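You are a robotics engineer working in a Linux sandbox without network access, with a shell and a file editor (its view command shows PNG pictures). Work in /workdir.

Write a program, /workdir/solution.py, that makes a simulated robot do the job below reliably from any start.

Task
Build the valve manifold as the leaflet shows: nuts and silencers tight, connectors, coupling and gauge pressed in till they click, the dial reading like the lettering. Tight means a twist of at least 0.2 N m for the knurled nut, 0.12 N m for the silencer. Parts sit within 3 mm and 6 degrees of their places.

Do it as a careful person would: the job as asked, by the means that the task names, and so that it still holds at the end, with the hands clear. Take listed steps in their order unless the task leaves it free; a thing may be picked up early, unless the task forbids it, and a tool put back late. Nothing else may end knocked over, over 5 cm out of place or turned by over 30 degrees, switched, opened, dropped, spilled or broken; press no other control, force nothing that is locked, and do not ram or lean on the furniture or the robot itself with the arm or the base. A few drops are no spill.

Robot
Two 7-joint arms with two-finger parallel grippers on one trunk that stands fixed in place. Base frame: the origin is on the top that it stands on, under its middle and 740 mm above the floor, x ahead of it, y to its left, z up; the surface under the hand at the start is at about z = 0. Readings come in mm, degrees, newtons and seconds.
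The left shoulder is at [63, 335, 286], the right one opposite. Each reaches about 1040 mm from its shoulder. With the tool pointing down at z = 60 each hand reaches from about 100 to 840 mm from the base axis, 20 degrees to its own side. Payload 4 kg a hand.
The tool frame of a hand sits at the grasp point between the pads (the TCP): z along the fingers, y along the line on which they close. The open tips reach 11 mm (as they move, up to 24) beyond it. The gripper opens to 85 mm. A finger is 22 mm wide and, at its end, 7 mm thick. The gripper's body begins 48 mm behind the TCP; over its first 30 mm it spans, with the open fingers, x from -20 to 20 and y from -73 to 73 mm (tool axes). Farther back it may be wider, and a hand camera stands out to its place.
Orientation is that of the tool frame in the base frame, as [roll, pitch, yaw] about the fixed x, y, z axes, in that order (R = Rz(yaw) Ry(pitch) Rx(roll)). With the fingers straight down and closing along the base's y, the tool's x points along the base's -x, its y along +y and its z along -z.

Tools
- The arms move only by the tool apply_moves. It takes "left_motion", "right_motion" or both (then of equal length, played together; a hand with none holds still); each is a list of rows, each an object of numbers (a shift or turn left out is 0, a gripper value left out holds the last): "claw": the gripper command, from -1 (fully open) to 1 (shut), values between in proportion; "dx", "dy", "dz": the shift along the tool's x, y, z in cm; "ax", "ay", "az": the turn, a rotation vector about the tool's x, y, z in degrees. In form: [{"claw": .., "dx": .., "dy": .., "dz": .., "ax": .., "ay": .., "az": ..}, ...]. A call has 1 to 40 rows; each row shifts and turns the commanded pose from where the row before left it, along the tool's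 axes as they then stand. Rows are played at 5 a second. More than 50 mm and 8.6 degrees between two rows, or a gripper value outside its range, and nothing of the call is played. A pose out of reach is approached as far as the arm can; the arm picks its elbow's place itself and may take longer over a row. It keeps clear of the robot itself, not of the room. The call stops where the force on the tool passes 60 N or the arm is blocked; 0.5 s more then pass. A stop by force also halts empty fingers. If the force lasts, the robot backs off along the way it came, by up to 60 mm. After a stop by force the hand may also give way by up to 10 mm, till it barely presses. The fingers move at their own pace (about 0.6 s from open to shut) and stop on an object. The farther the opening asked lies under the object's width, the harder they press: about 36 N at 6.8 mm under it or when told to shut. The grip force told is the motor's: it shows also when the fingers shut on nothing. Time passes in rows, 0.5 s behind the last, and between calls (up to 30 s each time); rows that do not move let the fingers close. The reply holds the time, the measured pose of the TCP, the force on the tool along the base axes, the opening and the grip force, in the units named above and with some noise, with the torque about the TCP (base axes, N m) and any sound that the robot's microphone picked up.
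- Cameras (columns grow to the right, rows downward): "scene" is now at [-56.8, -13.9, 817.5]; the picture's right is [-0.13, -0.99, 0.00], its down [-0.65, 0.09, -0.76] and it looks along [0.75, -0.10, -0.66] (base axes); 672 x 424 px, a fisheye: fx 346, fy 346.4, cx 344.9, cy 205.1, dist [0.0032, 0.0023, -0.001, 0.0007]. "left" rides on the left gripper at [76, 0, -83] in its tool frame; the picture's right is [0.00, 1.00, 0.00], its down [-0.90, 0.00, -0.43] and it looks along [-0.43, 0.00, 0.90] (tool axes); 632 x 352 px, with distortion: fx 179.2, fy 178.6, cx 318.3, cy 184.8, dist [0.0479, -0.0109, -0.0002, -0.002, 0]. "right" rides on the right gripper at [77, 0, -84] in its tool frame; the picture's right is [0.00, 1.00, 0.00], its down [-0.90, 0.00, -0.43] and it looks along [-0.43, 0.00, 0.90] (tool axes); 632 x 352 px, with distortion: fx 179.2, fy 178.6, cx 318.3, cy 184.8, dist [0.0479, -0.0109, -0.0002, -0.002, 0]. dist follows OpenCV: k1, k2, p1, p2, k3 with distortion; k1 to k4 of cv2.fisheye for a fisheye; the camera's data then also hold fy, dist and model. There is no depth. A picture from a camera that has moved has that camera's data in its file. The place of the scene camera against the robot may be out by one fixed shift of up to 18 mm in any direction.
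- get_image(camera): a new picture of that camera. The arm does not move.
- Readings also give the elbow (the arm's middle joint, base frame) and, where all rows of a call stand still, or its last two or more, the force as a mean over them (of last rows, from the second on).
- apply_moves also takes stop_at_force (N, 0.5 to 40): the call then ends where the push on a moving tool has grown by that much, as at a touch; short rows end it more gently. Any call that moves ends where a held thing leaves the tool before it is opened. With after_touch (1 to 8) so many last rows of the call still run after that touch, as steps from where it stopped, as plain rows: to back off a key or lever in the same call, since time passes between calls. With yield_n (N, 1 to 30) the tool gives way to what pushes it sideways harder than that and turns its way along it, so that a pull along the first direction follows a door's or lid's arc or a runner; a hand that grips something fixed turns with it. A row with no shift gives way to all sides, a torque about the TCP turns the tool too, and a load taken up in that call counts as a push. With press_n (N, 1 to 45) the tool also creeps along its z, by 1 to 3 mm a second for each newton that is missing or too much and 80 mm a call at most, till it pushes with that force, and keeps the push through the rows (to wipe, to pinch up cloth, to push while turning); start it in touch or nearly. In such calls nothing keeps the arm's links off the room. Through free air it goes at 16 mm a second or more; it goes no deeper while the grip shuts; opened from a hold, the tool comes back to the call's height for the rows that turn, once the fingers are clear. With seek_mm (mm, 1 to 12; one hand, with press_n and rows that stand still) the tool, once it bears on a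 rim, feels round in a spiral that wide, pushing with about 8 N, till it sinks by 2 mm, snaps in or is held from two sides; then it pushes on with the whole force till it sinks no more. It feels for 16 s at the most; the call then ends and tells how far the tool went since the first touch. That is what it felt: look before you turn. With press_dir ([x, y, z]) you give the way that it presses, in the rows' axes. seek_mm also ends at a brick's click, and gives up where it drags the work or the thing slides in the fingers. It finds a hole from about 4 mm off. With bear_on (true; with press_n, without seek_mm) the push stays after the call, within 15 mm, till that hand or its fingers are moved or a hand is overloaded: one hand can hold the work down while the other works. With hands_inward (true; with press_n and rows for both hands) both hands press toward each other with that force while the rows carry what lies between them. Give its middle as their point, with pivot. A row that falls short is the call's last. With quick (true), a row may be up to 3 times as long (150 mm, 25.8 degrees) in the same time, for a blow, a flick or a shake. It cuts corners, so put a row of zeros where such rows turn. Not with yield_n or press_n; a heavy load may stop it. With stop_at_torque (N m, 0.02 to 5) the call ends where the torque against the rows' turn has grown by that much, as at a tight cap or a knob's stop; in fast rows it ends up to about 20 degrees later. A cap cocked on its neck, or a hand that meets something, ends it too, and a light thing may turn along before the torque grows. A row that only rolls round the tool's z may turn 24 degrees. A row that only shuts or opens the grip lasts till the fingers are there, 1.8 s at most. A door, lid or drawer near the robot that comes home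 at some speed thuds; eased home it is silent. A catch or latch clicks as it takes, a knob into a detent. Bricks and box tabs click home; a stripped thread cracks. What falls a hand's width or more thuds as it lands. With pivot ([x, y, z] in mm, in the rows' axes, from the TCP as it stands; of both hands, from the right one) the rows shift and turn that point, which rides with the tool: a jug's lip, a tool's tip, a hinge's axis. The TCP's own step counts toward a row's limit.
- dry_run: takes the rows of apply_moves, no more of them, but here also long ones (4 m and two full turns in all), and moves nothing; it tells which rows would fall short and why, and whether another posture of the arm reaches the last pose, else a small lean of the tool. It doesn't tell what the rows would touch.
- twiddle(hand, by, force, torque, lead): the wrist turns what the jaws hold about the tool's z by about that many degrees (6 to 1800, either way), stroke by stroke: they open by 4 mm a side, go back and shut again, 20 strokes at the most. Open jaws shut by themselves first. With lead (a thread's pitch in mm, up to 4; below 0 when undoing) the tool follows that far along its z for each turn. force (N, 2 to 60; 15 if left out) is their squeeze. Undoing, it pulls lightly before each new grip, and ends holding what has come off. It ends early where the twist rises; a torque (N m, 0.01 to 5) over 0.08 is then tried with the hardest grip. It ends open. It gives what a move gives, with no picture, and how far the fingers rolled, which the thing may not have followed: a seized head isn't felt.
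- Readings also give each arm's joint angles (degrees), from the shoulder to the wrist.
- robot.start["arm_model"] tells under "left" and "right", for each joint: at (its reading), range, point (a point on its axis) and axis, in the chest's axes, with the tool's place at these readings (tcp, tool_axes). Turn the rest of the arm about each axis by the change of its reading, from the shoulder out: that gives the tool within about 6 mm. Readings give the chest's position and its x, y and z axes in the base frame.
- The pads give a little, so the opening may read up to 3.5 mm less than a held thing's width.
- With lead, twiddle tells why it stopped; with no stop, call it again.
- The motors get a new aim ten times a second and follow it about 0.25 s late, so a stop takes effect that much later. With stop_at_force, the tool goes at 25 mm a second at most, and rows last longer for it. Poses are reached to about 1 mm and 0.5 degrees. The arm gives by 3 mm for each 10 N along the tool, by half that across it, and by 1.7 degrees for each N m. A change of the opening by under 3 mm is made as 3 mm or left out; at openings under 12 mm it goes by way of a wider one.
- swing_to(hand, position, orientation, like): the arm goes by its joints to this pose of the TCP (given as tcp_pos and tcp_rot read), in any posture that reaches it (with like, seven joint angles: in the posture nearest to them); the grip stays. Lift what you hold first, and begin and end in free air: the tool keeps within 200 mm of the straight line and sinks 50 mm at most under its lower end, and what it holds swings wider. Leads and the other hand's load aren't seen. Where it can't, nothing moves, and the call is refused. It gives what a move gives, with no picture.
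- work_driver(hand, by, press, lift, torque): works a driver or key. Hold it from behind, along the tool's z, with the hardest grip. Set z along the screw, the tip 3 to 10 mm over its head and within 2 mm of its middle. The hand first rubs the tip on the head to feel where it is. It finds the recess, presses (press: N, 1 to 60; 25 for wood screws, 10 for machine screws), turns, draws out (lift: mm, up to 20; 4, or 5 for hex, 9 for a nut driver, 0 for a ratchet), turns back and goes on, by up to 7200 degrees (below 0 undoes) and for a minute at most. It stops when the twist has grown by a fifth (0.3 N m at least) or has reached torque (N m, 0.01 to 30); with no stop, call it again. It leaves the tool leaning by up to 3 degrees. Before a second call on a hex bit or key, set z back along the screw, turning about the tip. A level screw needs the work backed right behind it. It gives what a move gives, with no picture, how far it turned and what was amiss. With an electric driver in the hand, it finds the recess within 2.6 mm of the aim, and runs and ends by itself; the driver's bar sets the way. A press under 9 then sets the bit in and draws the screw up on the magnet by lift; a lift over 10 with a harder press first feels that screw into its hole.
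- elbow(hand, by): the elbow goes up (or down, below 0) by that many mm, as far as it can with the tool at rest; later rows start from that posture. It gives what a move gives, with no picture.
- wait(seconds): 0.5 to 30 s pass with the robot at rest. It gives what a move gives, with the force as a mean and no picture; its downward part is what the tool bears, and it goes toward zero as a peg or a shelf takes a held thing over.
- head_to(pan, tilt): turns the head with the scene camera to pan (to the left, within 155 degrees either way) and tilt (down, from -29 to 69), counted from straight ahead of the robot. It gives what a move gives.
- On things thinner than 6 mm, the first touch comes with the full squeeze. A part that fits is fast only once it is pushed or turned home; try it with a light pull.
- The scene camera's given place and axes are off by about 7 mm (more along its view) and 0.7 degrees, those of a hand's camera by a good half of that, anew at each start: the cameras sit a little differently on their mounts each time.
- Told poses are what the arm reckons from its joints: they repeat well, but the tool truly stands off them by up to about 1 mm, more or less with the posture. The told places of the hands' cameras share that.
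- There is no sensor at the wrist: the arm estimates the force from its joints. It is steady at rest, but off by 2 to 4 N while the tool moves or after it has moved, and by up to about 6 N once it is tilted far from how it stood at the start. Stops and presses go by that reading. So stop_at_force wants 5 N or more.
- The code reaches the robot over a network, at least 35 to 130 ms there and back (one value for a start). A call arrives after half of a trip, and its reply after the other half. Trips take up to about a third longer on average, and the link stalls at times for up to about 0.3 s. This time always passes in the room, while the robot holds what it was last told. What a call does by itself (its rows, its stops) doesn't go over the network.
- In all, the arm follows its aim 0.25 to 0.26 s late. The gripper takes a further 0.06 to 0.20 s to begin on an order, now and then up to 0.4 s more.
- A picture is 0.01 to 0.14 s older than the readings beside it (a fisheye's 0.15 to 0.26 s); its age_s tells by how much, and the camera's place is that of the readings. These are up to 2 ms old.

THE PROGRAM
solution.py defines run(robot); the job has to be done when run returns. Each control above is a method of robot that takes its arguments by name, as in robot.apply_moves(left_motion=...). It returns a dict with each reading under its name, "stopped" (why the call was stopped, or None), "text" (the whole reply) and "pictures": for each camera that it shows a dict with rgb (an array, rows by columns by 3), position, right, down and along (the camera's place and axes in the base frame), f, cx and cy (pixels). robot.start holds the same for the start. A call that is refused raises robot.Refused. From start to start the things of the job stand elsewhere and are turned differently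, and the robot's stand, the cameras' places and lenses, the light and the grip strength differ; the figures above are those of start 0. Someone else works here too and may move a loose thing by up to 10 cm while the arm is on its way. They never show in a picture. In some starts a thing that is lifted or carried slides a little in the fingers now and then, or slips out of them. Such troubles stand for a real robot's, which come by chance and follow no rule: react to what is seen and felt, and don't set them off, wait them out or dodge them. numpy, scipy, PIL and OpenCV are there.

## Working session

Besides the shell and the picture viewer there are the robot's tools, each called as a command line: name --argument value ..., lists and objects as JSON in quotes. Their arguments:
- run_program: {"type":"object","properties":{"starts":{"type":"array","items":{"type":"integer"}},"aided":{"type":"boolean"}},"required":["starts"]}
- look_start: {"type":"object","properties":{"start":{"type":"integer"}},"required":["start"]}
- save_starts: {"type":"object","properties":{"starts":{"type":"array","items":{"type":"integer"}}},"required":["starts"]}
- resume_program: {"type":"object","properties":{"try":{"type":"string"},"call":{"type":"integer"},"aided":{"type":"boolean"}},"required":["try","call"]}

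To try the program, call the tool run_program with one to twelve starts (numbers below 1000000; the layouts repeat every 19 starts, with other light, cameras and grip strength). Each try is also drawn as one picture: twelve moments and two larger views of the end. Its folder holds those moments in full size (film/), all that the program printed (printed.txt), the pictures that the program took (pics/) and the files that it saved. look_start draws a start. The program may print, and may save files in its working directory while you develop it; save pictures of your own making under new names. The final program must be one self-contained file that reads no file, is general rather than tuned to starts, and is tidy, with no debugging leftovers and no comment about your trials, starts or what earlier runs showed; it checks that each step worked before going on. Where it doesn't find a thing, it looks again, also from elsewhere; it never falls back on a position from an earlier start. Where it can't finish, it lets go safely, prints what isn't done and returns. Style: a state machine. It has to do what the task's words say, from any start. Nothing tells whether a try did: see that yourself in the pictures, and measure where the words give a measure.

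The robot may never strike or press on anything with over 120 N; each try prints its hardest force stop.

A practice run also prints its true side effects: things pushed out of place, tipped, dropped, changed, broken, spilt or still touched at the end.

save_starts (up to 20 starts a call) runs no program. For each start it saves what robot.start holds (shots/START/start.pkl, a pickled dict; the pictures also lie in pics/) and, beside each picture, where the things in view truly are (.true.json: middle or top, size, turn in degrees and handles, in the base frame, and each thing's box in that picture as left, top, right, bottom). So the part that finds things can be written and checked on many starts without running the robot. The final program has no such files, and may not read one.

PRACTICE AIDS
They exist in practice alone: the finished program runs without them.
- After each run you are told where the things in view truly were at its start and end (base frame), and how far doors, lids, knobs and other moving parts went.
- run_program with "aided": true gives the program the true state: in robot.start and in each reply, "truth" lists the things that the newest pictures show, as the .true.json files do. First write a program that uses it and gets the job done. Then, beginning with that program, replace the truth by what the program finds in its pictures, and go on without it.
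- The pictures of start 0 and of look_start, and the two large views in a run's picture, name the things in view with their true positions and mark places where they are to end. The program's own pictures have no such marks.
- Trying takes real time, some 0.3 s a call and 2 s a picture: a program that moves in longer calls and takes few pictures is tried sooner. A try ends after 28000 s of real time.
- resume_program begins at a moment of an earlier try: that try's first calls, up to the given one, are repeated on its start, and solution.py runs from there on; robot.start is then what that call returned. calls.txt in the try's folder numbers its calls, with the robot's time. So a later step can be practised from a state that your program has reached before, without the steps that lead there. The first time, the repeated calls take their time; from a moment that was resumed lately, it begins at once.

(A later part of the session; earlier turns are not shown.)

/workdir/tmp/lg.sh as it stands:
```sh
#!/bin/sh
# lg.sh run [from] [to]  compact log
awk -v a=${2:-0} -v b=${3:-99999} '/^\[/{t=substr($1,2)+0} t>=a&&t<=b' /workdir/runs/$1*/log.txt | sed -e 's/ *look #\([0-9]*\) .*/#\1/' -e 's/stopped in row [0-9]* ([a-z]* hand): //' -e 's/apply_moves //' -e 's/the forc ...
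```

```bash
cd /workdir && python tmp/end.py 024; cat tmp/end.py
```

```text
024_start85 END 2358.2 snaps 5 tight 5 dial ['0.0', '0.0'] setbacks 4 backoff 1 rethink 7 search 4 flip 0 thud 1
024_start86 END 2298.6 snaps 5 tight 5 dial ['0.0', '0.0'] setbacks 0 backoff 4 rethink 6 search 0 flip 3 thud 0
024_start87 END 2071.1 snaps 5 tight 5 dial ['-1.0', '0.0'] setbacks 0 backoff 1 rethink 1 search 0 flip 0 thud 0
024_start88 END 1944.6 snaps 5 tight 5 dial ['0.0', 'None'] setbacks 0 backoff 0 rethink 0 search 0 flip 0 thud 0
exec(open('/workdir/tmp/s.py').read())
ims=[];lab=[]
for run in sorted(glob.glob(f'/workdir/runs/{sys.argv[1]}*')):
    name=os.path.basename(run); S=shots(name); I=[i for i in range(len(S)) if S[i].tag=='check_all'][:2] or [len(S)-2,len(S)-1]
    for i in I:
        v=S[i]; P=bench_of(v).places[PLATE]; px=v.project(carry(P,np.array([(x,y,z) for x in(-135,135) for y in(-60,60) for z in(0,100)])))
        a=np.clip(px.min(0),0,[v.columns-20,v.rows-20]).astype(int); b=np.clip(px.max(0),20,[v.columns,v.rows]).astype(int)
        ims.append(overlay(v,[],320,(a[0],a[1],b[0],b[1]),dots=False,gain=1.25)); lab.append(name[4:])
    L=open(run+'/log.txt').read().splitlines()
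    print(name,'END',L[-1][4:],'snaps',sum('heard:snap' in l for l in L),'tight',sum('rose to the torque' in l for l in L),'dial',[l.split()[-1] for l in L if 'needle' in l][-2:],'setbacks',sum('Setback' in l for l in L),'backoff',sum('] back_off' in l for l in L),'rethink',sum('] rethink' in l for l in L),'search',sum('] search' in l for l in L),'flip',sum('FLIP' in l for l in L),'thud',sum('thud' in l for l in L))
tile(ims,4,labels=lab)
```

View /workdir/tmp/m.png

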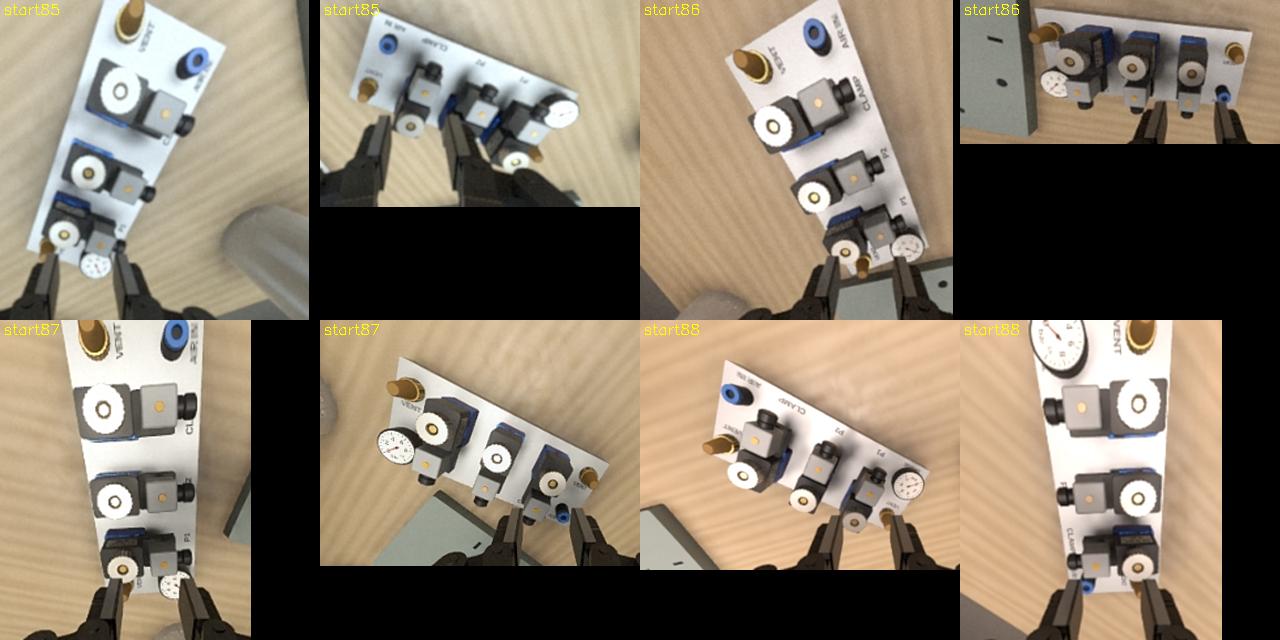

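```bash
cd /workdir && W=300 tmp/lg.sh 024_start85 100 420; echo ......;  W=300 tmp/lg.sh 024_start85 940 1100
```

```text
[120s choose| PLAN right c21 w23 seat | lean0^ sl0 op14 at[358. -500. 23.] | lean0v sl0 op14 arc[-72, 48] at[339. -267. 28.] cpu3
[120s approach|#14| part c1.9 m0.66 [0.3 -0.2 0 0 0. 0 ]|#15| part c2.1 m0.69 [0.2 -0.2 0 0. 0 0. ]
[131s grasp| feel short0.2 miss[0.1 0.2] | grip 22.8
[140s carry| c63 swing_to {} z157.4 w0.0 stop:stopped (right hand): the held thing left the tool; the commanded pose heard:thud |!! Setback in carry: stopped (right hand): the held thing left the tool; the commanded pose is now the measured one
[143s recover
[143s search|#16|#17| identify silencer c1.7 m0.91 M2.54 p[358.8 -373.5 13.3] yaw-6.4 tilt102.9| add silencer p[358.8 -373.5 13.3] yaw-6.4 tilt102.9 loose
[154s examine|#18|#19| identify silencer c1.6 m0.91 M2.44 p[359.1 -373.7 13.3] yaw-6.7 tilt102.0| add silencer p[359.1 -373.7 13.3] yaw-6.7 tilt102.0 loose
[167s choose| PLAN right c80 w23 table | lean3v sl0 op14 at[359. -374. 13.] | lean3v sl0 op14 at[400. -353. 13.] cpu14
[167s approach|#20| part c2.4 m0.79 [0.3 -0.1 0.3 0 0.3 0.1]|#21| part c2.2 m0.82 [-0.2 0 0.2 0 -0.2 -0.1]
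[193s grasp| feel short0.1 miss[0.3 -0.1] | grip 22.8
[202s carry|#22| hold [1. 0.8 0.2 0 0.6 0. ] 
[212s insert|#23| hold [-0.1 -0.1 -0.1 -0.1 0.4 0 ] | feel short1.6 miss[0.1 -0.2] h-0.6
[219s release| add silencer p[400. -353.5 13.3] yaw-0.0 tilt102.0 loose|#24
[224s choose| PLAN right c75 w23 pocket | lean42v sl0 op14 at[400. -353. 13.] | lean60^ sl0 op14 at[358. -501. 25.] cpu1
[224s approach|#25| part c0.6 m0.39 [0.5 0. -0.1 0. -1.1 -0.2]| identify silencer c2.3 m0.88 M3.18 p[393.6 -354.4 13.3] yaw174.4 tilt102.0
[234s choose| PLAN right c70 w23 pocket | lean42v sl0 op14 at[394. -354. 13.] | lean60^ sl0 op14 at[358. -501. 25.] cpu1
[234s approach|#26| part c2.2 m0.81 [0.3 0. 0 0. -0.7 -0.1]|#27| part c2.5 m0.74 [-0.2 0. 0 0. 0.6 0.1]
[240s grasp| feel short-0.8 miss[0.3 0.1] | grip 22.4
[244s lift| c119 {'stop_at_force': 20} z62.2 w0.0 stop:the held thing left the tool; the comma |!! Setback in lift: the held thing left the tool; the commanded pose is now the measured one
[246s recover
[249s search|#28|#29| identify silencer c1.3 m0.93 M2.13 p[397.7 -365.3 13.3] yaw-173.1 tilt102.0| identify silencer c0.5 m0.05 M0.39 p[373.5 -314.4 35.6] yaw180.0 tilt180.0| identify silencer c0.2 m0.06 M0.23 p[359.2 -319.4 35.6] yaw180.0 tilt180.0| add silencer p[397.7 -365.3 13.3] yaw-173.1 tilt1
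[261s examine|#30|#31| identify silencer c1.7 m0.85 M2.54 p[397.4 -365. 13. ] yaw-175.1 tilt101.3| add silencer p[397.4 -365. 13. ] yaw-175.1 tilt101.3 loose
[275s choose| PLAN right c91 w23 pocket | lean56^ sl5 op14 at[397. -365. 13.] | lean45v sl0 op14 at[358. -440. 25.] cpu2
[275s approach|#32| part c1.6 m0.85 [0.5 -0.1 0.2 -0.1 -1.2 -0.2]|#33| part c1.9 m0.87 [0.1 0 0.1 0 -0.2 0 ]
[294s grasp| feel short0.9 miss[0.1 0.4] | grip 22.8
[303s carry| REFUSED swing_to it found no way there; nothing moved|#34| hold [-0.5 -0.5 -0.1 -0.1 0 0. ] 
[315s insert|#35| hold [-0.2 0.1 -0.1 0. 0.1 0 ] | feel short0.9 miss[0.2 -0.3] h-0.8
[321s release| add silencer p[357.8 -439.9 22. ] yaw150.0 tilt0.0 placed|#36
[326s verify| standing silencer c2.6 m0.82 [-0.3 0.1 0.1 -0.1 0.1 0. ]| -> standing
[326s choose| PLAN right c25 w23 seat | lean0^ sl0 op14 at[358. -441. 22.] | lean0^ sl0 op14 arc[-72, 48] at[339. -267. 28.] cpu2
[326s approach|#37| part c2.5 m0.69 [0.2 0.5 0 0. 0. 0.1]|#38| part c2.6 m0.75 [-0.1 -0.2 0. 0 0 0. ]
[334s grasp| feel short0.1 miss[-0.1 0.1] | grip 22.8
[344s carry|#39| hold [0.3 -0.7 0.2 -0.1 -0.7 0. ] 
[348s insert|#40| hold [0.1 0. 0. 0.4 0. 0 ] | c185 z59.9 w22.8 stop:force | feel short6.9 miss[0.2 0.1] h5.0
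[354s tighten| c216 twiddle  z55.2 w34.4 | c218 twiddle  z55.4 w34.4 | c220 twiddle  z55.4 w34.4 | c222 twiddle  z55.8 w34.4 stop:the twist at the wrist rose to the torque asked for 
......
[943s insert|#80| hold [0.2 -0.1 0.1 0.3 0.1 0. ] | faith184| c471 z58.0 w52.0 stop:force | feel short2.1 miss[0.1 -0.2] h-0.0
[951s release| add valve body p[227.9 -140.2 32.2] yaw-51.4 tilt0.0 placed|#81
[956s verify| standing valve body c1.7 m0.85 [-0.2 -0.2 -1. 0.2 0.2 0.3]| -> HOME
[956s choose| PLAN right c32 w52 seat | lean0^ sl0 op14 at[311. 178. 22.] | lean0^ sl0 op14 at[264. -186. 32.] cpu2
[956s approach|#82| part c1.5 m0.94 [0. 0. 0 0 0 0.3]| faith40|#83| part c1.9 m0.94 [-0.1 0 0 0. 0 -0.4]| faith82
[966s grasp| feel short0.1 miss[-0.2 0 ] | grip 52.0
[971s lift| c487 {'stop_at_force': 20} z77.8 w31.6 stop:the held thing left the tool; the comma |!! Setback in lift: the held thing left the tool; the commanded pose is now the measured one
[973s recover
[975s rethink
[975s carry|#84| hold None |!! Setback in carry: the valve body has slipped out
[982s recover
[982s search|#85|#86| add valve body p[311.9 178.3 22.8] yaw-106.0 tilt0.3 placed
[994s choose| PLAN right c48 w32 seat | lean0v sl0 op14 at[312. 178. 23.] | lean0v sl0 op7 at[264. -185. 32.] cpu3
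[994s approach|#87| part c2.0 m0.74 [0.4 0.1 0 0 0. -0.2]| faith45|#88| part c1.9 m0.70 [0.4 0.1 0 0. 0 0.5]| faith88
[1004s grasp| feel short-0.2 miss[-0.2 -0.4] | grip 32.0
[1014s carry|#89| hold [0.4 0.5 0. 0.2 0.5 -0.1] | faith155
[1019s insert|#90| hold [0.2 0 0. 0. 0.3 -0.1] | faith214| c520 z66.9 w32.0 stop:force | feel short2.5 miss[0.7 -0.2] h0.6
[1027s release| add valve body p[263.8 -185.4 32.2] yaw-51.4 tilt0.0 placed|#91
[1032s verify| refit plate m0.76 d[-0.1 -0.2 0 ]| standing valve body c1.2 m0.72 [-0.1 -0.4 -0.9 0.7 0. 0.3]| -> HOME
[1032s choose| PLAN right c20 w30 seat | lean0^ sl0 op14 at[377. 30. 22.] | lean0v sl0 op14 at[300. -231. 54.] cpu3
[1032s approach|#92| part c1.5 m1.00 [0.4 0.1 0 0 0. 0.1]|#93| part c2.0 m0.98 [0 0.1 0 0. 0 0 ]
[1043s grasp| feel short-0.4 miss[-0.6 0. ] | grip 30.0
[1052s carry|#94| hold [-0.7 0.2 -0.3 -0.1 0.1 0. ] 
[1058s insert|#95| hold [-0.2 0.5 -0.1 0.1 0. 0 ] | refit plate m0.79 d[0.2 0. 0. ]| c546 z82.8 w30.0 stop:force | feel short2.3 miss[0 0.1] h0.2
[1065s release| add coil p[299.7 -231. 54.2] yaw-51.6 tilt0.0 placed|#96
[1069s verify| standing coil c2.1 m0.88 [-0.1 -0.5 -1.1 0 -0.1 0.1]| -> HOME
[1069s choose| PLAN right c22 w30 seat | lean0^ sl0 op14 at[395. 88. 22.] | lean0v sl0 op14 at[228. -140. 54.] cpu2
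[1069s approach|#97| part c1.2 m1.00 [0.1 0.2 0 0 0. 0.2]|#98| part c1.9 m0.98 [0.1 0.1 0 0. 0 -0.1]
[1080s grasp| feel short-1.0 miss[-0.3 0 ] | grip 30.0
[1090s carry|#99| hold [-0.6 0.3 -0.1 -0.3 -0.2 0. ] | refit plate m0.77 d[-0.2 0.3 0.2]
[1094s insert|#100| hold [-0.2 0.2 0 0.2 -0.1 0 ] | refit plate m0.77 d[0.1 0 0. ]| c572 z82.5 w30.0 stop:force | feel short2.4 miss[0.5 -0.3] h0.2
```

```bash
cd /workdir && ls runs/024_start86 runs/024_start86/film | head -40; ls runs/024_start86/pics | tail -4; W=260 tmp/lg.sh 024_start86 1500 2300 | grep -v '^\[[0-9]*s \(grasp\|release\)' | cut -c1-260 | head -90
```

```text
runs/024_start86:
calls.txt
film
film.png
log.txt
pics
printed.txt
shots.pkl
solution.py

runs/024_start86/film:
00_0s.png
01_43s.png
02_128s.png
03_202s.png
04_328s.png
05_517s.png
06_804s.png
07_998s.png
08_1229s.png
09_1518s.png
10_1890s.png
11_2299s.png
988_right.json
988_right.png
997_right.json
997_right.png
[1622s verify| standing knurled nut c1.0 m0.93 [0.3 -0.1 0.3 0 0.1 -0.1]| -> HOME
[1622s examine|#108|#109| identify connector c2.1 m0.80 M2.70 p[96.5 3.1 12. ] yaw-70.0 tilt90.0| add connector p[96.5 3.1 12. ] yaw-70.0 tilt90.0 loose| faith75| faith96
[1640s examine|#110|#111| identify connector c2.3 m0.73 M2.34 p[77.6 30.9 12. ] yaw-164.8 tilt90.0| add connector p[77.6 30.9 12. ] yaw-164.8 tilt90.0 loose| faith12 FLIP| faith5
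[1655s choose| PLAN left c12 w24 seat | lean0v sl0 op14 at[251. 117. 22.] | lean0v sl0 op14 at[347. 212. 66.] cpu1
[1655s approach|#112| part c1.4 m0.76 [0.2 -0.2 0 0. 0 0.1]| faith92|#113| part c1.2 m0.80 [0.3 0.1 0 0 0. -0.4]| faith193
[1677s carry|#114| hold [-0.5 0.1 -0.2 0. 0.4 0 ] | faith228
[1687s insert|#115| hold [0.2 0.1 0.1 0. -0.1 0 ] | faith268| c783 z98.2 w23.9 stop:force | feel short8.9 miss[0.4 0.1] h6.6
[1692s press| c784 {'press_n': 28.0, 'seek_mm': 4} z92.6 w23.9 stop:it sank and bears again, or is held from heard:snap | pressed h1.0 off[-0.1 0.3]
[1705s verify| refit plate m0.79 d[0.1 -0.1 0. ]| standing connector c0.4 m0.76 [-0.1 -0.1 0.2 0.2 -0.1 0.4]| -> HOME
[1705s choose| PLAN left c155 w36 table | lean15v sl0 op14 at[97. 3. 12.] | lean15v sl0 op14 at[111. -147. 12.] cpu64
[1705s approach|#117| part c2.1 m0.90 [0 -0.9 -0.7 -1.9 0 0 ]| faith160|#118| part c1.9 m0.87 [0 0.4 0. 0. 0 0. ]| faith265
[1756s carry|#119| hold [0.2 0.2 0.2 0.3 1.7 0.1] | faith359
[1768s insert|#120| hold [-0.1 0 0 0.5 0.8 0.1] | faith461| c811 z31.2 w36.0 stop:force | feel short2.5 miss[-0.1 0.8] h0.3
[1779s choose| PLAN left c55 w38 pocket | lean45^ sl0 op14 at[111. -147. 12.] | lean45v sl0 op14 at[251. 117. 22.] cpu2
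[1779s approach|#122| part c2.6 m0.66 [0 -0.6 1. -0.9 0 0 ]| faith476|#123| part c2.7 m0.75 [0 -0.5 0.1 -1. 0 0 ]| faith521
[1801s carry|#124| hold [-0.7 -0.4 -0.3 2.1 -1.1 -0.1] | faith557| refit tings m1.00 d[1.5 -0.3 0 ]
[1812s insert|#125| hold [-0.2 0.1 0. 0.8 -1.5 -0.1] | faith603| c839 z50.3 w38.4 stop:force | feel short3.0 miss[0.2 0.5] h1.3
[1823s verify| standing connector c0.3 m0.90 [-0.1 0.1 0.4 0 0.1 0.2]| -> standing
[1823s choose| PLAN left c13 w24 seat | lean0v sl0 op14 at[249. 116. 22.] | lean0v sl0 op14 at[416. 306. 66.] cpu0
[1823s approach|#127| refit tings m0.97 d[-1.4 0.9 0.3]| part c1.5 m0.88 [0.2 0.1 0. 0 0 0.4]| faith680|#128| part c1.3 m0.83 [0. 0.1 0 0. 0 0.1]| faith781
[1841s carry|#129| hold [1.1 0 0.1 0. 1.2 0 ] | faith827
[1850s insert|#130| hold [0.6 0. 0.1 0. 0.7 0 ] | faith889| c866 z102.9 w23.9 stop:force | feel short13.0 miss[-0.5 0.8] h10.7
[1855s press| c867 {'press_n': 28.0, 'seek_mm': 4} z94.9 w23.9 stop:it sank and bears again, or is held from heard:snap | pressed h2.7 off[-0.3 0.8]
[1865s verify| standing connector c0.7 m0.82 [0.3 -0.3 0.6 0.5 0.1 0.4]| -> HOME
[1865s choose| PLAN right c127 w38 table | lean30v sl0 op10 at[88. 55. 12.] | lean30v sl0 op14 at[253. -211. 12.] cpu17
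[1865s approach|#132| seek plate m0.87 d[1.8 1.3 0 ]|#133|#134|#135| calibrate n4 [2.8 -0.6 0.1 -0.2 -0.3 -0.1]| adjust [3.2 -0.7 -0.2 -0.2 -0.4 -0.1]|#136| part c1.4 m0.68 [0 -0.6 -1.2 1.1 0 0. ]| faith12 FLIP
[1934s choose| PLAN right c104 w0 table | lean30^ sl0 op0 arcNone at[79. 32. 12.] | lean30^ sl0 op0 arcNone at[102. -7. 12.] cpu7
[1934s approach| grip 0.0|#137| part c0.5 m0.60 [0 0.1 0.7 -0.3 0 0 ]| faith12|#138| part c0.3 m0.59 [0 -0.1 0.3 0.2 0 0 ]| identify connector c1.2 m0.51 M0.81 p[65.7 60.5 12. ] yaw-143.8 tilt90.0| faith35 FLIP
[1957s choose| PLAN right c88 w0 table | lean30^ sl0 op0 arcNone at[81. 40. 12.] | lean30^ sl0 op0 arcNone at[104. 1. 12.] cpu4
[1957s approach| grip 0.0|#139|#140
[1966s drag| c907 {'stop_at_force': 5.0} z50.0 w0.0 stop:force | feel short4.0 miss[0. 0.1] | c908 {'press_n': 7.0} z50.1 w0.0 
[1976s examine|#141|#142| identify connector c2.5 m0.59 M2.58 p[101.3 -2. 12. ] yaw69.9 tilt90.0| identify connector c2.5 m0.59 M2.28 p[101.3 -2. 12. ] yaw69.9 tilt90.0| identify connector c2.5 m0.59 M2.58 p[101.3 -2. 12. ] yaw69.9 tilt90.0| add connector p[10
[1986s choose| PLAN right c148 w38 table | lean30v sl0 op10 at[101. -2. 12.] | lean30v sl0 op14 at[270. -224. 12.] cpu4
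[1986s approach|#143| part c1.9 m0.91 [0. -0.7 -1.4 -2.4 0. 0 ]| faith128|#144| part c2.0 m0.84 [0 0.1 -0.2 -0.5 0 0 ]| faith137
[2018s carry|#145| hold [-1. 0.9 -0.3 -0.8 0.3 0.1] | faith218
[2022s insert|#146| hold [0.1 0.3 -0.1 -1. -0.1 0.1] | faith303| c940 z32.0 w38.1 stop:force | feel short2.2 miss[-0.1 -0.1] h0.7
[2034s choose| PLAN right c49 w38 pocket | lean45v sl0 op14 at[270. -224. 12.] | lean45^ sl0 op14 at[252. 118. 22.] cpu0
[2034s approach|#148| part c2.2 m0.85 [0 0 0.7 -1.5 0. 0 ]| faith367|#149| part c1.9 m0.84 [0. 0.1 -0.1 -0.1 0. 0 ]| faith415
[2049s carry|#150| hold [0 0.2 -0.1 -1.3 1. 0.1] | faith530| refit tings m1.00 d[0.7 -0.7 0.1]
[2058s insert|#151| hold [0.2 0.2 0. -1. 1. 0.1] | faith651| refit tings m1.00 d[0.3 0.1 -0.1]| feel short4.3 miss[0.7 0.1] h2.1
[2070s verify| standing connector c2.2 m0.67 [-0.2 0.3 -0.3 -0.3 0.1 -0.7]| -> standing
[2070s choose| PLAN right c18 w24 seat | lean0^ sl0 op14 at[251. 117. 22.] | lean0^ sl0 op14 at[382. 260. 66.] cpu1
[2070s approach|#153| part c1.7 m0.88 [-0.9 0.9 0. 0 0 1.7]| faith727|#154| part c1.6 m0.90 [0.1 0.2 0 0. 0. -0.6]| faith833
[2090s carry|#155| hold [-1. -0.4 -0.3 0.1 0.4 0 ] | faith871
[2100s insert|#156| hold None 
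[2104s rethink
[2104s carry|#157| hold [0.2 -0.5 0.1 0.2 0.4 0 ] | faith908
[2106s insert|#158| hold [0.2 -0.1 0.1 0.2 0.4 0. ] | faith984| refit plate m0.78 d[0 0. 0]| c1001 z99.7 w23.9 stop:force | feel short9.5 miss[0.2 0.5] h7.7
[2112s press| c1002 {'press_n': 28.0, 'seek_mm': 4} z92.2 w23.9 stop:it sank and bears again, or is held fro heard:snap | pressed h0.2 off[-0.6 0.5]
[2120s verify| standing connector c0.0 m0.77 [0. 0.2 0.5 0. -0.1 -0.4]| -> HOME
[2120s examine|#160|#161| refit tings m0.96 d[-1.5 0.4 -0.1]| identify gauge c2.3 m0.85 M3.46 p[307.4 -69.7 14. ] yaw0.7 tilt0.0| identify gauge c2.3 m0.88 M3.45 p[306.9 -69.8 13.7] yaw5.1 tilt1.1| add gauge p[306.9 -69.8 13.7] yaw5.1 tilt1.1 loose
[2135s choose| PLAN right c15 w40 seat | lean1v sl1 op14 at[307. -70. 14.] | lean0v sl0 op14 at[333. 166. 28.] cpu1
[2135s approach|#162| part c2.3 m0.87 [0.1 0.1 0. 0 -0.2 0 ]| needle 80.0
[2145s choose| PLAN right c14 w40 seat | lean1^ sl1 op14 at[307. -70. 14.] | lean0v sl0 op14 at[333. 166. 28.] cpu2
[2145s approach|#163| part c2.4 m0.84 [0.1 0 -0.1 -0.1 -0.2 0.1]| needle 0.0|#164| part c2.5 m0.87 [0.1 0.1 0 0.4 -0.9 0.1]| needle 0.0
[2166s carry|#165| hold [-0.8 0.2 -0.2 -0.3 -0.6 0. ] | needle 0.0
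[2170s insert|#166| hold [-0.1 0.1 5. 0.2 0.4 0. ] | needle 2.0| refit plate m0.79 d[-0.1 0 0 ]
[2176s rethink
[2176s carry|#167| hold [-0.9 -0.2 -0.2 -0.1 -0.9 0. ] | needle 1.0
[2178s insert|#168| hold [-0.1 0. 0 -0.1 -0.4 0 ] | needle 0.0| c1046 z75.7 w39.1 stop:force | feel short13.1 miss[-0.3 -0.7] h10.7
[2186s press| c1047 {'press_n': 28.0, 'seek_mm': 4} z63.2 w39.1 stop:it sank and bears again, or is held fro heard:snap | pressed h-1.8 off[-0.7 -1.8]
[2194s verify| standing gauge c0.5 m0.86 [-0.2 -0.1 -0.1 0.1 0.1 0 ]| needle 0.0| -> HOME
[2194s choose| PLAN left c43 w19 seat | lean0^ sl0 op14 at[211. -13. 23.] | lean0v sl0 op14 at[457. 335. 28.] cpu4
[2194s approach|#170| refit tings m0.97 d[1.4 -0.6 -0.1]| part c1.5 m0.94 [0.6 0.8 0 0. 0. 0.1]|#171| part c1.8 m0.93 [-0.2 0.1 0 0 0 -0.1]
[2222s carry|#172| hold [0 -0.3 0 0.3 0.7 0. ] | refit plate m0.90 d[-1.6 0.3 0.3]
[2226s insert|#173| hold [0.2 0.2 0. 0 0.4 0 ] | c1074 z64.3 w18.9 stop:force | feel short11.2 miss[-0.3 0.6] h9.3
[2233s press| c1075 {'press_n': 28.0, 'seek_mm': 4} z59.9 w18.9 stop:it sank and bears again, or is held from | pressed h4.9 off[0.9 2.5]
[2241s back_off
[2246s rethink
[2246s carry|#174| hold [0.1 -0.2 0. 0.1 -0.4 0 ] 
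[2248s insert|#175| hold [0.1 0.2 0. 0. -0.2 0 ] | c1086 z62.9 w18.9 stop:force | feel short10.3 miss[0.6 0.8] h7.8
[2254s press| c1087 {'press_n': 28.0, 'seek_mm': 4} z56.0 w18.9 stop:it sank and bears again, or is held from heard:snap | pressed h0.9 off[-1.4 1.7]
[2269s verify| standing coupling c1.7 m0.90 [-0.6 -0.1 0.1 -0.1 -0.7 0 ]| -> HOME
[2269s check_all|#177|#178|#179| standing silencer c2.1 m0.74 [-0.2 0.3 0.8 0.2 0. 0 ]| standing silencer c2.0 m0.77 [0.2 0.4 0.2 0. 0. 0 ]| standing knurled nut c0.9 m0.89 [0. 0. 0 0 -0.1 0.1]| standing knurled nut c1.2 m0.95 [0. 0.1 0. 0.1 -0.1 0. ]| standin
[2291s finish|END 2298.6
```

run_program --starts '[89,90,91,92]'

```text
start 89: the program ran to its end; ended at 2397 s after 1169 calls; force stops 0; side effects: none; picture: runs/025_start89/film.png
truly, at the start (base frame, mm): valve manifold middle [392.0, 247.0, 49.0], turned -54.0 degrees; seal plate middle [625.0, 544.0, 31.0], turned -160.0 degrees; valve body middle [651.0, 474.0, 37.0], turned -160.0 degrees; solenoid coil middle [685.0, 382.0, 38.0], turned -160.0 degrees; seal plate middle [568.0, 523.0, 31.0], turned -160.0 degrees; valve body middle [594.0, 452.0, 37.0], turned -160.0 degrees; solenoid coil middle [628.0, 360.0, 38.0], turned -160.0 degrees; seal plate middle [511.0, 502.0, 31.0], turned -160.0 degrees; valve body middle [537.0, 431.0, 37.0], turned -160.0 degrees; solenoid coil middle [571.0, 339.0, 38.0], turned -160.0 degrees; knurled nut middle [200.0, 169.0, 29.0], turned 135.0 degrees; coil connector middle [364.0, 77.0, 12.0], turned 53.0 degrees; knurled nut middle [157.0, 126.0, 29.0], turned 135.0 degrees; coil connector middle [204.0, 79.0, 31.0], turned -135.0 degrees; knurled nut middle [114.0, 83.0, 29.0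], turned 135.0 degrees; coil connector middle [232.0, -107.0, 12.0], turned -79.0 degrees
truly, at the end (base frame, mm): valve manifold middle [392.0, 248.0, 49.0], turned -54.0 degrees; valve body middle [371.0, 305.0, 46.0], turned -55.0 degrees; solenoid coil middle [363.0, 299.0, 70.0], turned -54.0 degrees; valve body middle [405.0, 258.0, 46.0], turned -54.0 degrees; solenoid coil middle [397.0, 252.0, 70.0], turned -54.0 degrees; seal plate middle [444.0, 214.0, 30.0], turned -55.0 degrees; valve body middle [439.0, 210.0, 46.0], turned -54.0 degrees; solenoid coil middle [431.0, 205.0, 70.0], turned -54.0 degrees; knurled nut middle [443.0, 214.0, 92.0], turned 125.0 degrees; coil connector middle [375.0, 236.0, 76.0], turned -54.0 degrees; knurled nut middle [375.0, 308.0, 92.0], turned 15.0 degrees; coil connector middle [408.0, 189.0, 76.0], turned -54.0 degrees; knurled nut middle [409.0, 261.0, 92.0], turned 78.0 degrees; coil connector middle [341.0, 283.0, 76.0], turned -54.0 degrees; silencer middle [351.0, 355.0, 42.0], turned -70.0 degrees; silencer middle [481.0, 175.0, 42.0], turned -77.0 degrees
t178 Setback in carry: there is no free way
t472 Setback in carry: stopped (left hand): the held thing left the tool; the commanded pose is now the measured one

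start 90: the program ran to its end; ended at 1893 s after 923 calls; force stops 0; side effects: none; picture: runs/025_start90/film.png
truly, at the start (base frame, mm): valve manifold middle [323.0, -195.0, 49.0], turned -19.0 degrees; seal plate middle [226.0, 188.0, 31.0], turned -95.0 degrees; valve body middle [301.0, 182.0, 37.0], turned -95.0 degrees; solenoid coil middle [399.0, 173.0, 38.0], turned -95.0 degrees; seal plate middle [221.0, 127.0, 31.0], turned -95.0 degrees; valve body middle [296.0, 121.0, 37.0], turned -95.0 degrees; solenoid coil middle [393.0, 112.0, 38.0], turned -95.0 degrees; seal plate middle [216.0, 67.0, 31.0], turned -95.0 degrees; valve body middle [290.0, 60.0, 37.0], turned -95.0 degrees; solenoid coil middle [388.0, 52.0, 38.0], turned -95.0 degrees; knurled nut middle [213.0, -340.0, 29.0], turned 178.0 degrees; coil connector middle [279.0, -343.0, 31.0], turned -92.0 degrees; knurled nut middle [210.0, -401.0, 29.0], turned 178.0 degrees; coil connector middle [276.0, -404.0, 31.0], turned -92.0 degrees; coil connector middle [274.0, -465.0, 31.0], turned -92.0 degrees; silencer middle [279.0, -539.0, 11.0], turned 145.0 degrees
truly, at the end (base frame, mm): valve manifold middle [324.0, -194.0, 49.0], turned -19.0 degrees; seal plate middle [276.0, -154.0, 30.0], turned -19.0 degrees; valve body middle [274.0, -159.0, 46.0], turned -19.0 degrees; solenoid coil middle [271.0, -169.0, 70.0], turned -19.0 degrees; seal plate middle [330.0, -174.0, 30.0], turned -19.0 degrees; valve body middle [384.0, -197.0, 46.0], turned -19.0 degrees; solenoid coil middle [326.0, -187.0, 70.0], turned -19.0 degrees; seal plate middle [385.0, -193.0, 30.0], turned -19.0 degrees; valve body middle [329.0, -178.0, 46.0], turned -19.0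 degrees; solenoid coil middle [381.0, -206.0, 70.0], turned -19.0 degrees; knurled nut middle [386.0, -192.0, 92.0], turned -158.0 degrees; coil connector middle [261.0, -195.0, 76.0], turned -19.0 degrees; knurled nut middle [276.0, -155.0, 92.0], turned -41.0 degrees; coil connector middle [316.0, -214.0, 76.0], turned -19.0 degrees; knurled nut middle [331.0, -174.0, 92.0], turned 154.0 degrees; coil connector middle [372.0, -233.0, 76.0], turned -19.0 degrees

start 91: the program ran to its end; ended at 2403 s after 1162 calls; force stops 0; side effects: none; picture: runs/025_start91/film.png
truly, at the start (base frame, mm): valve manifold middle [456.0, 332.0, 49.0], turned -91.0 degrees; seal plate middle [641.0, 609.0, 31.0], turned -127.0 degrees; valve body middle [701.0, 564.0, 37.0], turned -127.0 degrees; solenoid coil middle [779.0, 505.0, 38.0], turned -127.0 degrees; seal plate middle [604.0, 560.0, 31.0], turned -127.0 degrees; valve body middle [664.0, 515.0, 37.0], turned -127.0 degrees; solenoid coil middle [743.0, 456.0, 38.0], turned -127.0 degrees; seal plate middle [567.0, 511.0, 31.0], turned -127.0 degrees; valve body middle [628.0, 466.0, 37.0], turned -127.0 degrees; solenoid coil middle [706.0, 408.0, 38.0], turned -127.0 degrees; knurled nut middle [200.0, 169.0, 29.0], turned 135.0 degrees; coil connector middle [141.0, -20.0, 12.0], turned -147.0 degrees; knurled nut middle [157.0, 126.0, 29.0], turned 135.0 degrees; coil connector middle [372.0, 78.0, 12.0], turned -146.0 degrees; knurled nut middle [114.0, 83.0, 29.0], turned 135.0 degrees; coil connector middle [161.0, 36.0, 31.0], turned -135.0 degrees
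truly, at the end (base frame, mm): valve manifold middle [455.0, 333.0, 49.0], turned -92.0 degrees; seal plate middle [479.0, 391.0, 30.0], turned -91.0 degrees; solenoid coil middle [462.0, 333.0, 70.0], turned -92.0 degrees; valve body middle [472.0, 333.0, 46.0], turned -92.0 degrees; solenoid coil middle [460.0, 276.0, 70.0], turned -92.0 degrees; valve body middle [474.0, 391.0, 46.0], turned -91.0 degrees; solenoid coil middle [464.0, 391.0, 70.0], turned -92.0 degrees; knurled nut middle [479.0, 391.0, 92.0], turned -175.0 degrees; coil connector middle [434.0, 335.0, 76.0], turned -92.0 degrees; knurled nut middle [477.0, 333.0, 92.0], turned 173.0 degrees; coil connector middle [436.0, 393.0, 76.0], turned -92.0 degrees; knurled nut middle [475.0, 275.0, 92.0], turned 143.0 degrees; coil connector middle [432.0, 277.0, 76.0], turned -92.0 degrees; silencer middle [481.0, 222.0, 42.0], turned 76.0 degrees; silencer middle [489.0, 443.0, 42.0], turned 176.0 degrees; air coupling middle [422.0, 230.0, 34.0], turned 114.0 degrees

start 92: the program ran to its end; ended at 1785 s after 847 calls; force stops 0; side effects: none; picture: runs/025_start92/film.png
truly, at the start (base frame, mm): valve manifold middle [235.0, 35.0, 49.0], turned -107.0 degrees; seal plate middle [253.0, 420.0, 31.0], turned -108.0 degrees; valve body middle [325.0, 398.0, 37.0], turned -108.0 degrees; solenoid coil middle [418.0, 368.0, 38.0], turned -108.0 degrees; seal plate middle [235.0, 362.0, 31.0], turned -108.0 degrees; valve body middle [306.0, 339.0, 37.0], turned -108.0 degrees; solenoid coil middle [400.0, 310.0, 38.0], turned -108.0 degrees; seal plate middle [216.0, 304.0, 31.0], turned -108.0 degrees; valve body middle [288.0, 281.0, 37.0], turned -108.0 degrees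; solenoid coil middle [381.0, 252.0, 38.0], turned -108.0 degrees; knurled nut middle [227.0, -267.0, 29.0], turned -176.0 degrees; coil connector middle [293.0, -263.0, 31.0], turned -86.0 degrees; knurled nut middle [232.0, -328.0, 29.0], turned -176.0 degrees; coil connector middle [297.0, -323.0, 31.0], turned -86.0 degrees; knurled nut middle [236.0, -389.0, 29.0], turned -176.0 degrees; coil connector middle [301.0, -384.0, 31.0], turned -86.0 degrees
truly, at the end (base frame, mm): valve manifold middle [235.0, 35.0, 49.0], turned -107.0 degrees; seal plate middle [239.0, -26.0, 30.0], turned -106.0 degrees; valve body middle [268.0, 86.0, 46.0], turned -107.0 degrees; solenoid coil middle [225.0, -22.0, 70.0], turned -107.0 degrees; solenoid coil middle [242.0, 33.0, 70.0], turned -107.0 degrees; seal plate middle [272.0, 84.0, 30.0], turned -107.0 degrees; valve body middle [235.0, -25.0, 46.0], turned -107.0 degrees; solenoid coil middle [259.0, 89.0, 70.0], turned -107.0 degrees; knurled nut middle [256.0, 29.0, 92.0], turned -136.0 degrees; coil connector middle [198.0, -14.0, 76.0], turned -107.0 degrees; knurled nut middle [273.0, 84.0, 92.0], turned -169.0 degrees; coil connector middle [215.0, 41.0, 76.0], turned -107.0 degrees; knurled nut middle [239.0, -27.0, 92.0], turned -159.0 degrees; coil connector middle [232.0, 97.0, 76.0], turned -107.0 degrees; silencer middle [296.0, 133.0, 42.0], turned -33.0 degrees; silencer middle [232.0, -80.0, 42.0], turned -89.0 degrees
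```

```bash
cd /workdir && python tmp/end.py 025; W=300 tmp/lg.sh 025_start89 100 620
```

```text
025_start89 END 2397.5 snaps 5 tight 5 dial ['0.0', '0.0'] setbacks 2 backoff 3 rethink 5 search 1 flip 1 thud 1
025_start90 END 1892.8 snaps 5 tight 5 dial ['0.0', '0.0'] setbacks 0 backoff 1 rethink 1 search 0 flip 0 thud 0
025_start91 END 2403.1 snaps 5 tight 5 dial ['-1.0', '0.0'] setbacks 0 backoff 1 rethink 3 search 0 flip 0 thud 0
025_start92 END 1785.3 snaps 5 tight 5 dial ['0.0', '0.0'] setbacks 0 backoff 0 rethink 2 search 0 flip 0 thud 0
[115s examine|#14|#15| identify silencer c2.4 m0.93 M3.19 p[390.3 45.8 12.8] yaw20.2 tilt101.8| add silencer p[390.3 45.8 12.8] yaw20.2 tilt101.8 loose
[128s choose| PLAN left c99 w23 table | lean42^ sl0 op14 at[306. -107. 13.] | lean42^ sl0 op14 at[188. -247. 13.] cpu42
[128s approach|#16| part c2.2 m0.96 [-0.3 0 0.2 0 0 0 ]|#17| part c2.0 m0.95 [0.3 -0.1 0.3 0 -0.5 -0.1]
[169s grasp| feel short-0.4 miss[-0.3 -0.2] | grip 22.4
[178s carry|!! Setback in carry: there is no free way
[178s recover
[178s rethink
[178s carry|#18| hold [0.5 0.3 0.1 -0.2 0.5 0. ] 
[184s insert|#19| hold [0.1 0.1 0 0.2 0.3 0 ] | feel short2.2 miss[-0.7 -0.6] h0.4
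[191s release| add silencer p[373.5 -180. 13.3] yaw90.0 tilt102.0 loose|#20
[196s choose| PLAN left c71 w23 pocket | lean57^ sl0 op14 at[373. -180. 13.] | lean45v sl0 op14 at[295. 73. 25.] cpu8
[196s approach|#21| part c2.2 m0.90 [-0.1 -0.2 0.7 0 0.3 0.1]|#22| part c2.4 m0.92 [0 0. 0 0. -0.5 -0.1]
[209s grasp| feel short-0.5 miss[-0.1 -0.1] | grip 22.4
[219s carry|#23| hold [1.2 0.2 0.5 0.4 -0.4 0 ] | refit tings m0.94 d[0. 1.5 -0.1]
[228s insert|#24| hold [-0.1 -0.1 0 0. 0. 0 ] | feel short0.0 miss[0.8 0.2] h-1.9
[234s release| add silencer p[296.3 72.4 22. ] yaw75.0 tilt0.0 placed|#25
[238s verify| standing silencer c2.5 m0.90 [0.3 0.3 0.6 -0.2 0.1 0 ]| -> standing
[238s choose| PLAN left c22 w23 seat | lean0^ sl0 op14 at[296. 73. 23.] | lean0v sl0 op14 arc[-48, 72] at[350. 355. 28.] cpu2
[238s approach|#26| refit tings m0.92 d[0.2 -1.2 0.1]| part c2.0 m0.71 [0.2 0.2 0. 0 0. 0 ]|#27| part c2.1 m0.79 [0. -0.1 0 0. 0 0. ]
[248s grasp| feel short-0.1 miss[-0.3 0 ] | grip 22.7
[257s carry|#28| hold [-0.1 0.5 0.1 0.4 -1.1 0 ] 
[261s insert|#29| hold [0.2 0. 0.1 -0.1 -0.1 0. ] | c131 z60.6 w22.7 stop:force | feel short7.7 miss[-0.7 0.1] h5.7
[267s tighten| c162 twiddle  z55.7 w34.3 | c164 twiddle  z55.5 w34.3 | c166 twiddle  z55.1 w34.3 | c168 twiddle  z55.5 w34.3 stop:the twist at the wrist rose to the torque asked for 
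[378s release| add silencer p[349.6 354.4 28. ] yaw35.9 tilt0.0 placed|#30
[384s verify| standing silencer c1.0 m0.80 [0.1 0.3 0.1 0.1 0.2 0. ]| -> HOME
[384s choose| PLAN left c171 w44 table | lean15^ sl12 op14 at[390. 46. 13.] | lean32^ sl12 op14 at[373. -180. 13.] cpu21
[384s approach|#31| part c2.5 m0.95 [-0.1 0 0.4 0.2 0 0. ]|#32| part c2.5 m0.91 [-0.1 -0.2 0.3 -0.3 0. -0.1]
[416s grasp| feel short-0.2 miss[-0.2 0 ] | grip 44.0
[425s carry|#33| hold [0.3 0.9 0.1 0. 0. 0. ] 
[432s insert|#34| hold [0.1 0.2 -0.1 0.5 0.1 0 ] | feel short3.1 miss[0.7 -0.7] h0.8
[439s release| add silencer p[373.5 -180. 13.3] yaw-70.2 tilt102.0 loose|#35
[444s choose| PLAN left c72 w23 pocket | lean42v sl0 op14 at[373. -180. 13.] | lean60^ sl0 op14 at[295. 74. 25.] cpu4
[444s approach|#36| part c2.5 m0.88 [-0.5 0.3 -1.2 0. 0.1 0. ]|#37| part c2.0 m0.83 [0 0. -0.1 0. 0 0 ]
[462s grasp| feel short-1.1 miss[0.1 -0.2] | grip 22.4
[466s lift| c214 {} z147.2 w11.9 heard:thud 
[471s carry| c215 swing_to {} z146.8 w0.0 stop:stopped (left hand): the held thing left the tool; the commanded pose |!! Setback in carry: stopped (left hand): the held thing left the tool; the commanded pose is now the measured one
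[472s recover
[472s search|#38|#39| identify silencer c2.1 m0.90 M3.04 p[369.3 -179.2 13.3] yaw-89.5 tilt102.0| identify silencer c0.1 m0.18 M0.25 p[358.8 -27.1 35.6] yaw-179.6 tilt180.0| identify silencer c-0.1 m0.19 M0.13 p[208.6 -73.6 34.6] yaw-84.4 tilt155.0| add silencer p[369.3 -179.2 13.3] yaw-89.5 tilt102
[488s examine|#40|#41| identify silencer c2.2 m0.90 M3.11 p[369.5 -179.9 12.9] yaw-90.5 tilt101.6| add silencer p[369.5 -179.9 12.9] yaw-90.5 tilt101.6 loose
[499s choose| PLAN left c72 w23 pocket | lean57^ sl0 op14 at[370. -180. 13.] | lean45v sl0 op14 at[295. 74. 25.] cpu2
[499s approach|#42| part c2.3 m0.92 [-0.1 -0.1 0.6 0. -0.3 -0.1]|#43| part c2.5 m0.90 [-0.5 0 0.1 0 0.2 0. ]
[512s grasp| feel short0.0 miss[0.4 0.3] | grip 22.4
[521s carry|#44| hold [1.3 0.2 1.6 0.7 0.1 0 ] 
[530s insert|#45| hold [-0.4 -0.3 -0.1 -0.2 0 0. ] | feel short-0.0 miss[0.4 -0.6] h-2.4
[536s release| add silencer p[295.4 72.9 21.9] yaw75.1 tilt0.0 placed|#46
[541s verify| standing silencer c2.5 m0.91 [-0.3 0 0.2 -0.1 -0.1 0 ]| -> standing
[541s choose| PLAN left c21 w23 seat | lean0^ sl0 op14 at[296. 73. 22.] | lean0v sl0 op14 arc[-72, 48] at[479. 175. 28.] cpu2
[541s approach|#47| part c2.4 m0.80 [0.5 0.2 0 0. 0 -0.1]|#48| part c2.4 m0.80 [-0.1 0.3 0 0. 0 -0.2]
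[550s grasp| feel short-0.3 miss[0 -0.3] | grip 22.7
[559s carry|#49| hold [0 0.4 0. 0.6 -0.7 0 ] 
[565s insert|#50| hold [-0.1 0 0 -0.2 0.1 0 ] | c280 z59.8 w22.7 stop:force | feel short7.5 miss[0. 0.1] h5.6
[571s tighten| c314 twiddle  z54.5 w34.3 | c316 twiddle  z54.8 w34.3 | c318 twiddle  z54.7 w34.3 | c320 twiddle  z54.3 w34.3 stop:the twist at the wrist rose to the torque asked for 
```

View /workdir/tmp/m.png

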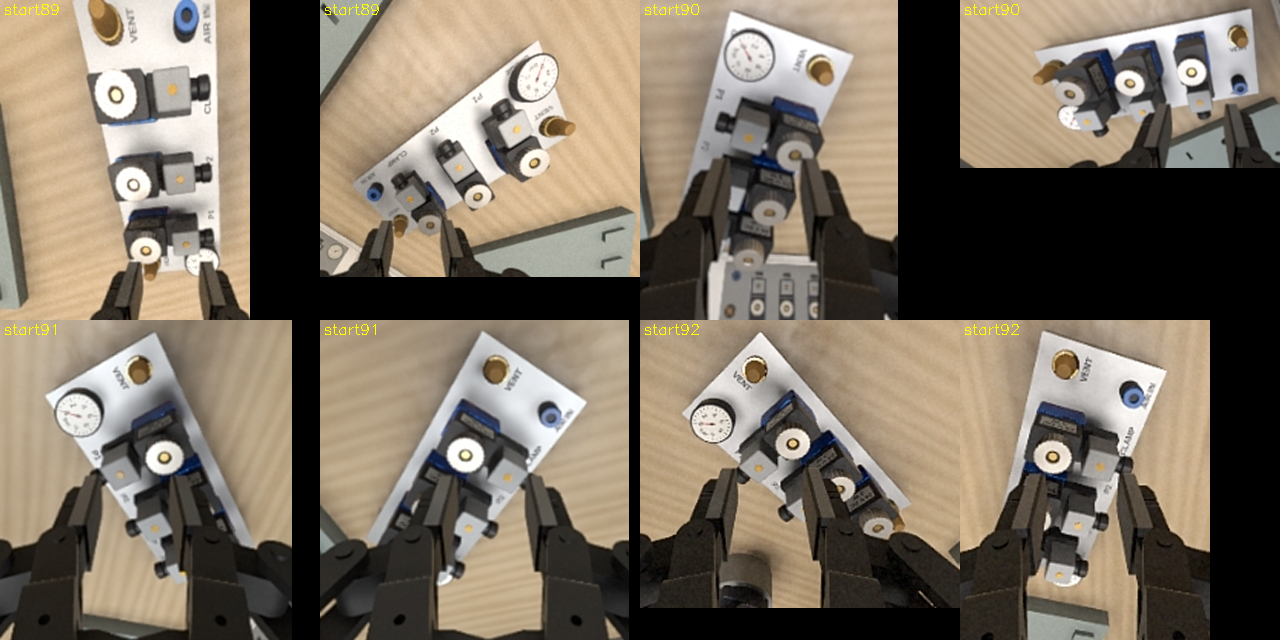

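```bash
cd /workdir && for r in runs/02[345]*; do echo $r; grep -h "PLAN\|thud\|Setback\|left the tool" $r/log.txt | grep -B1 "thud\|Setback\|left the tool" | cut -c1-170; done; echo; for r in runs/02[1345]*; do grep -h PLAN $r/log.txt | grep -v 'w\(52\|30\|24\|19\|40\) seat' | awk '{print $4,$5,$7,$8,$12,$13}' ; done | sed 's/lean\([0-9]\)[v^]/lean0/g' | awk '{print $1,$2,$3}' | sort | uniq -c | sort -k2,2 -k1,1nr
```

```text
runs/023_start77
runs/023_start80
runs/023_start81
runs/023_start83
runs/024_start85
  PLAN right c21 w23 seat | lean0^ sl0 op14 arc(0, 168) at[ 358. -500.   23.] | lean0v sl0 op14 arc[-72, 48] at[ 339. -267.   28.] cpu3
    c63 swing_to {} z157.4 F[-0.5, 0.6, 1.1] w0.0 stop:stopped (right hand): the held thing left the tool; the commanded pose heard:thud 
!! Setback in carry: stopped (right hand): the held thing left the tool; the commanded pose is now the measured one
--
  PLAN right c70 w23 pocket | lean42v sl0 op14 arc(0, 168) at[ 394. -354.   13.] | lean60^ sl0 op14 arc(0, 168) at[ 358. -501.   25.] cpu1
    c119 apply_moves {'stop_at_force': 20} z62.2 F[-1.8, 1.1, -0.9] w0.0 stop:stopped in row 8 (right hand): the held thing left the tool; the comma heard:None 
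!! Setback in lift: stopped in row 8 (right hand): the held thing left the tool; the commanded pose is now the measured one
--
  PLAN right c32 w52 seat | lean0^ sl0 op14 arc(0, 168) at[311. 178.  22.] | lean0^ sl0 op14 arc(0, 168) at[ 264. -186.   32.] cpu2
    c487 apply_moves {'stop_at_force': 20} z77.8 F[-0.1, 1.1, -0.8] w31.6 stop:stopped in row 7 (right hand): the held thing left the tool; the comma heard:None 
!! Setback in lift: stopped in row 7 (right hand): the held thing left the tool; the commanded pose is now the measured one
!! Setback in carry: the valve body has slipped out
runs/024_start86
runs/024_start87
runs/024_start88
runs/025_start89
  PLAN left c99 w23 table | lean42^ sl0 op14 arc(0, 168) at[ 306. -107.   13.] | lean42^ sl0 op14 arc(0, 168) at[ 188. -247.   13.] cpu42
!! Setback in carry: there is no free way
--
  PLAN left c72 w23 pocket | lean42v sl0 op14 arc(0, 168) at[ 373. -180.   13.] | lean60^ sl0 op14 arc(0, 168) at[295.  74.  25.] cpu4
    c214 apply_moves {} z147.2 F[1.7, 0.7, -2.2] w11.9 stop:None heard:thud 
    c215 swing_to {} z146.8 F[1.5, 0.6, -2.0] w0.0 stop:stopped (left hand): the held thing left the tool; the commanded pose  heard:None 
!! Setback in carry: stopped (left hand): the held thing left the tool; the commanded pose is now the measured one
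runs/025_start90
runs/025_start91
runs/025_start92

      2 w0 table lean0
      2 w0 table lean30^
     10 w19 pocket lean45^
      1 w19 pocket lean30^
      1 w19 table lean15^
      1 w19 table lean15v
     33 w23 seat lean0
     19 w23 pocket lean42v
      7 w23 pocket lean57^
      4 w23 table lean0
      2 w23 pocket lean43v
      1 w23 pocket lean41v
      1 w23 pocket lean56^
      1 w23 table lean13v
      1 w23 table lean18^
      1 w23 table lean23^
      1 w23 table lean28v
      1 w23 table lean42^
      1 w23 table lean44^
      1 w24 pocket lean45^
      1 w24 table lean30v
     48 w25 seat lean0
      9 w25 seat lean15v
      1 w25 seat lean15^
      1 w25 seat lean30^
      1 w25 seat lean30v
     20 w32 seat lean30v
      1 w32 seat lean0
      1 w32 seat lean15v
      2 w36 table lean0
      1 w36 table lean15^
      1 w36 table lean15v
      1 w37 table lean0
      1 w37 table lean15^
      1 w37 table lean15v
     13 w38 pocket lean45^
      9 w38 pocket lean45v
      8 w38 pocket lean60^
      4 w38 table lean30v
      3 w38 table lean0
      2 w38 pocket lean30v
      1 w38 pocket lean30^
      1 w38 table lean15v
      4 w40 pocket lean41v
      3 w40 pocket lean45^
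      2 w40 table lean45^
      1 w40 pocket lean30v
      1 w40 pocket lean33^
      1 w40 pocket lean33v
     34 w42 seat lean0
      2 w42 seat lean15^
      2 w42 seat lean15v
      5 w44 table lean12v
      1 w44 table lean12^
      1 w44 table lean15^
      1 w44 table lean23v
      1 w44 table lean32^
      1 w70 seat lean15v
```

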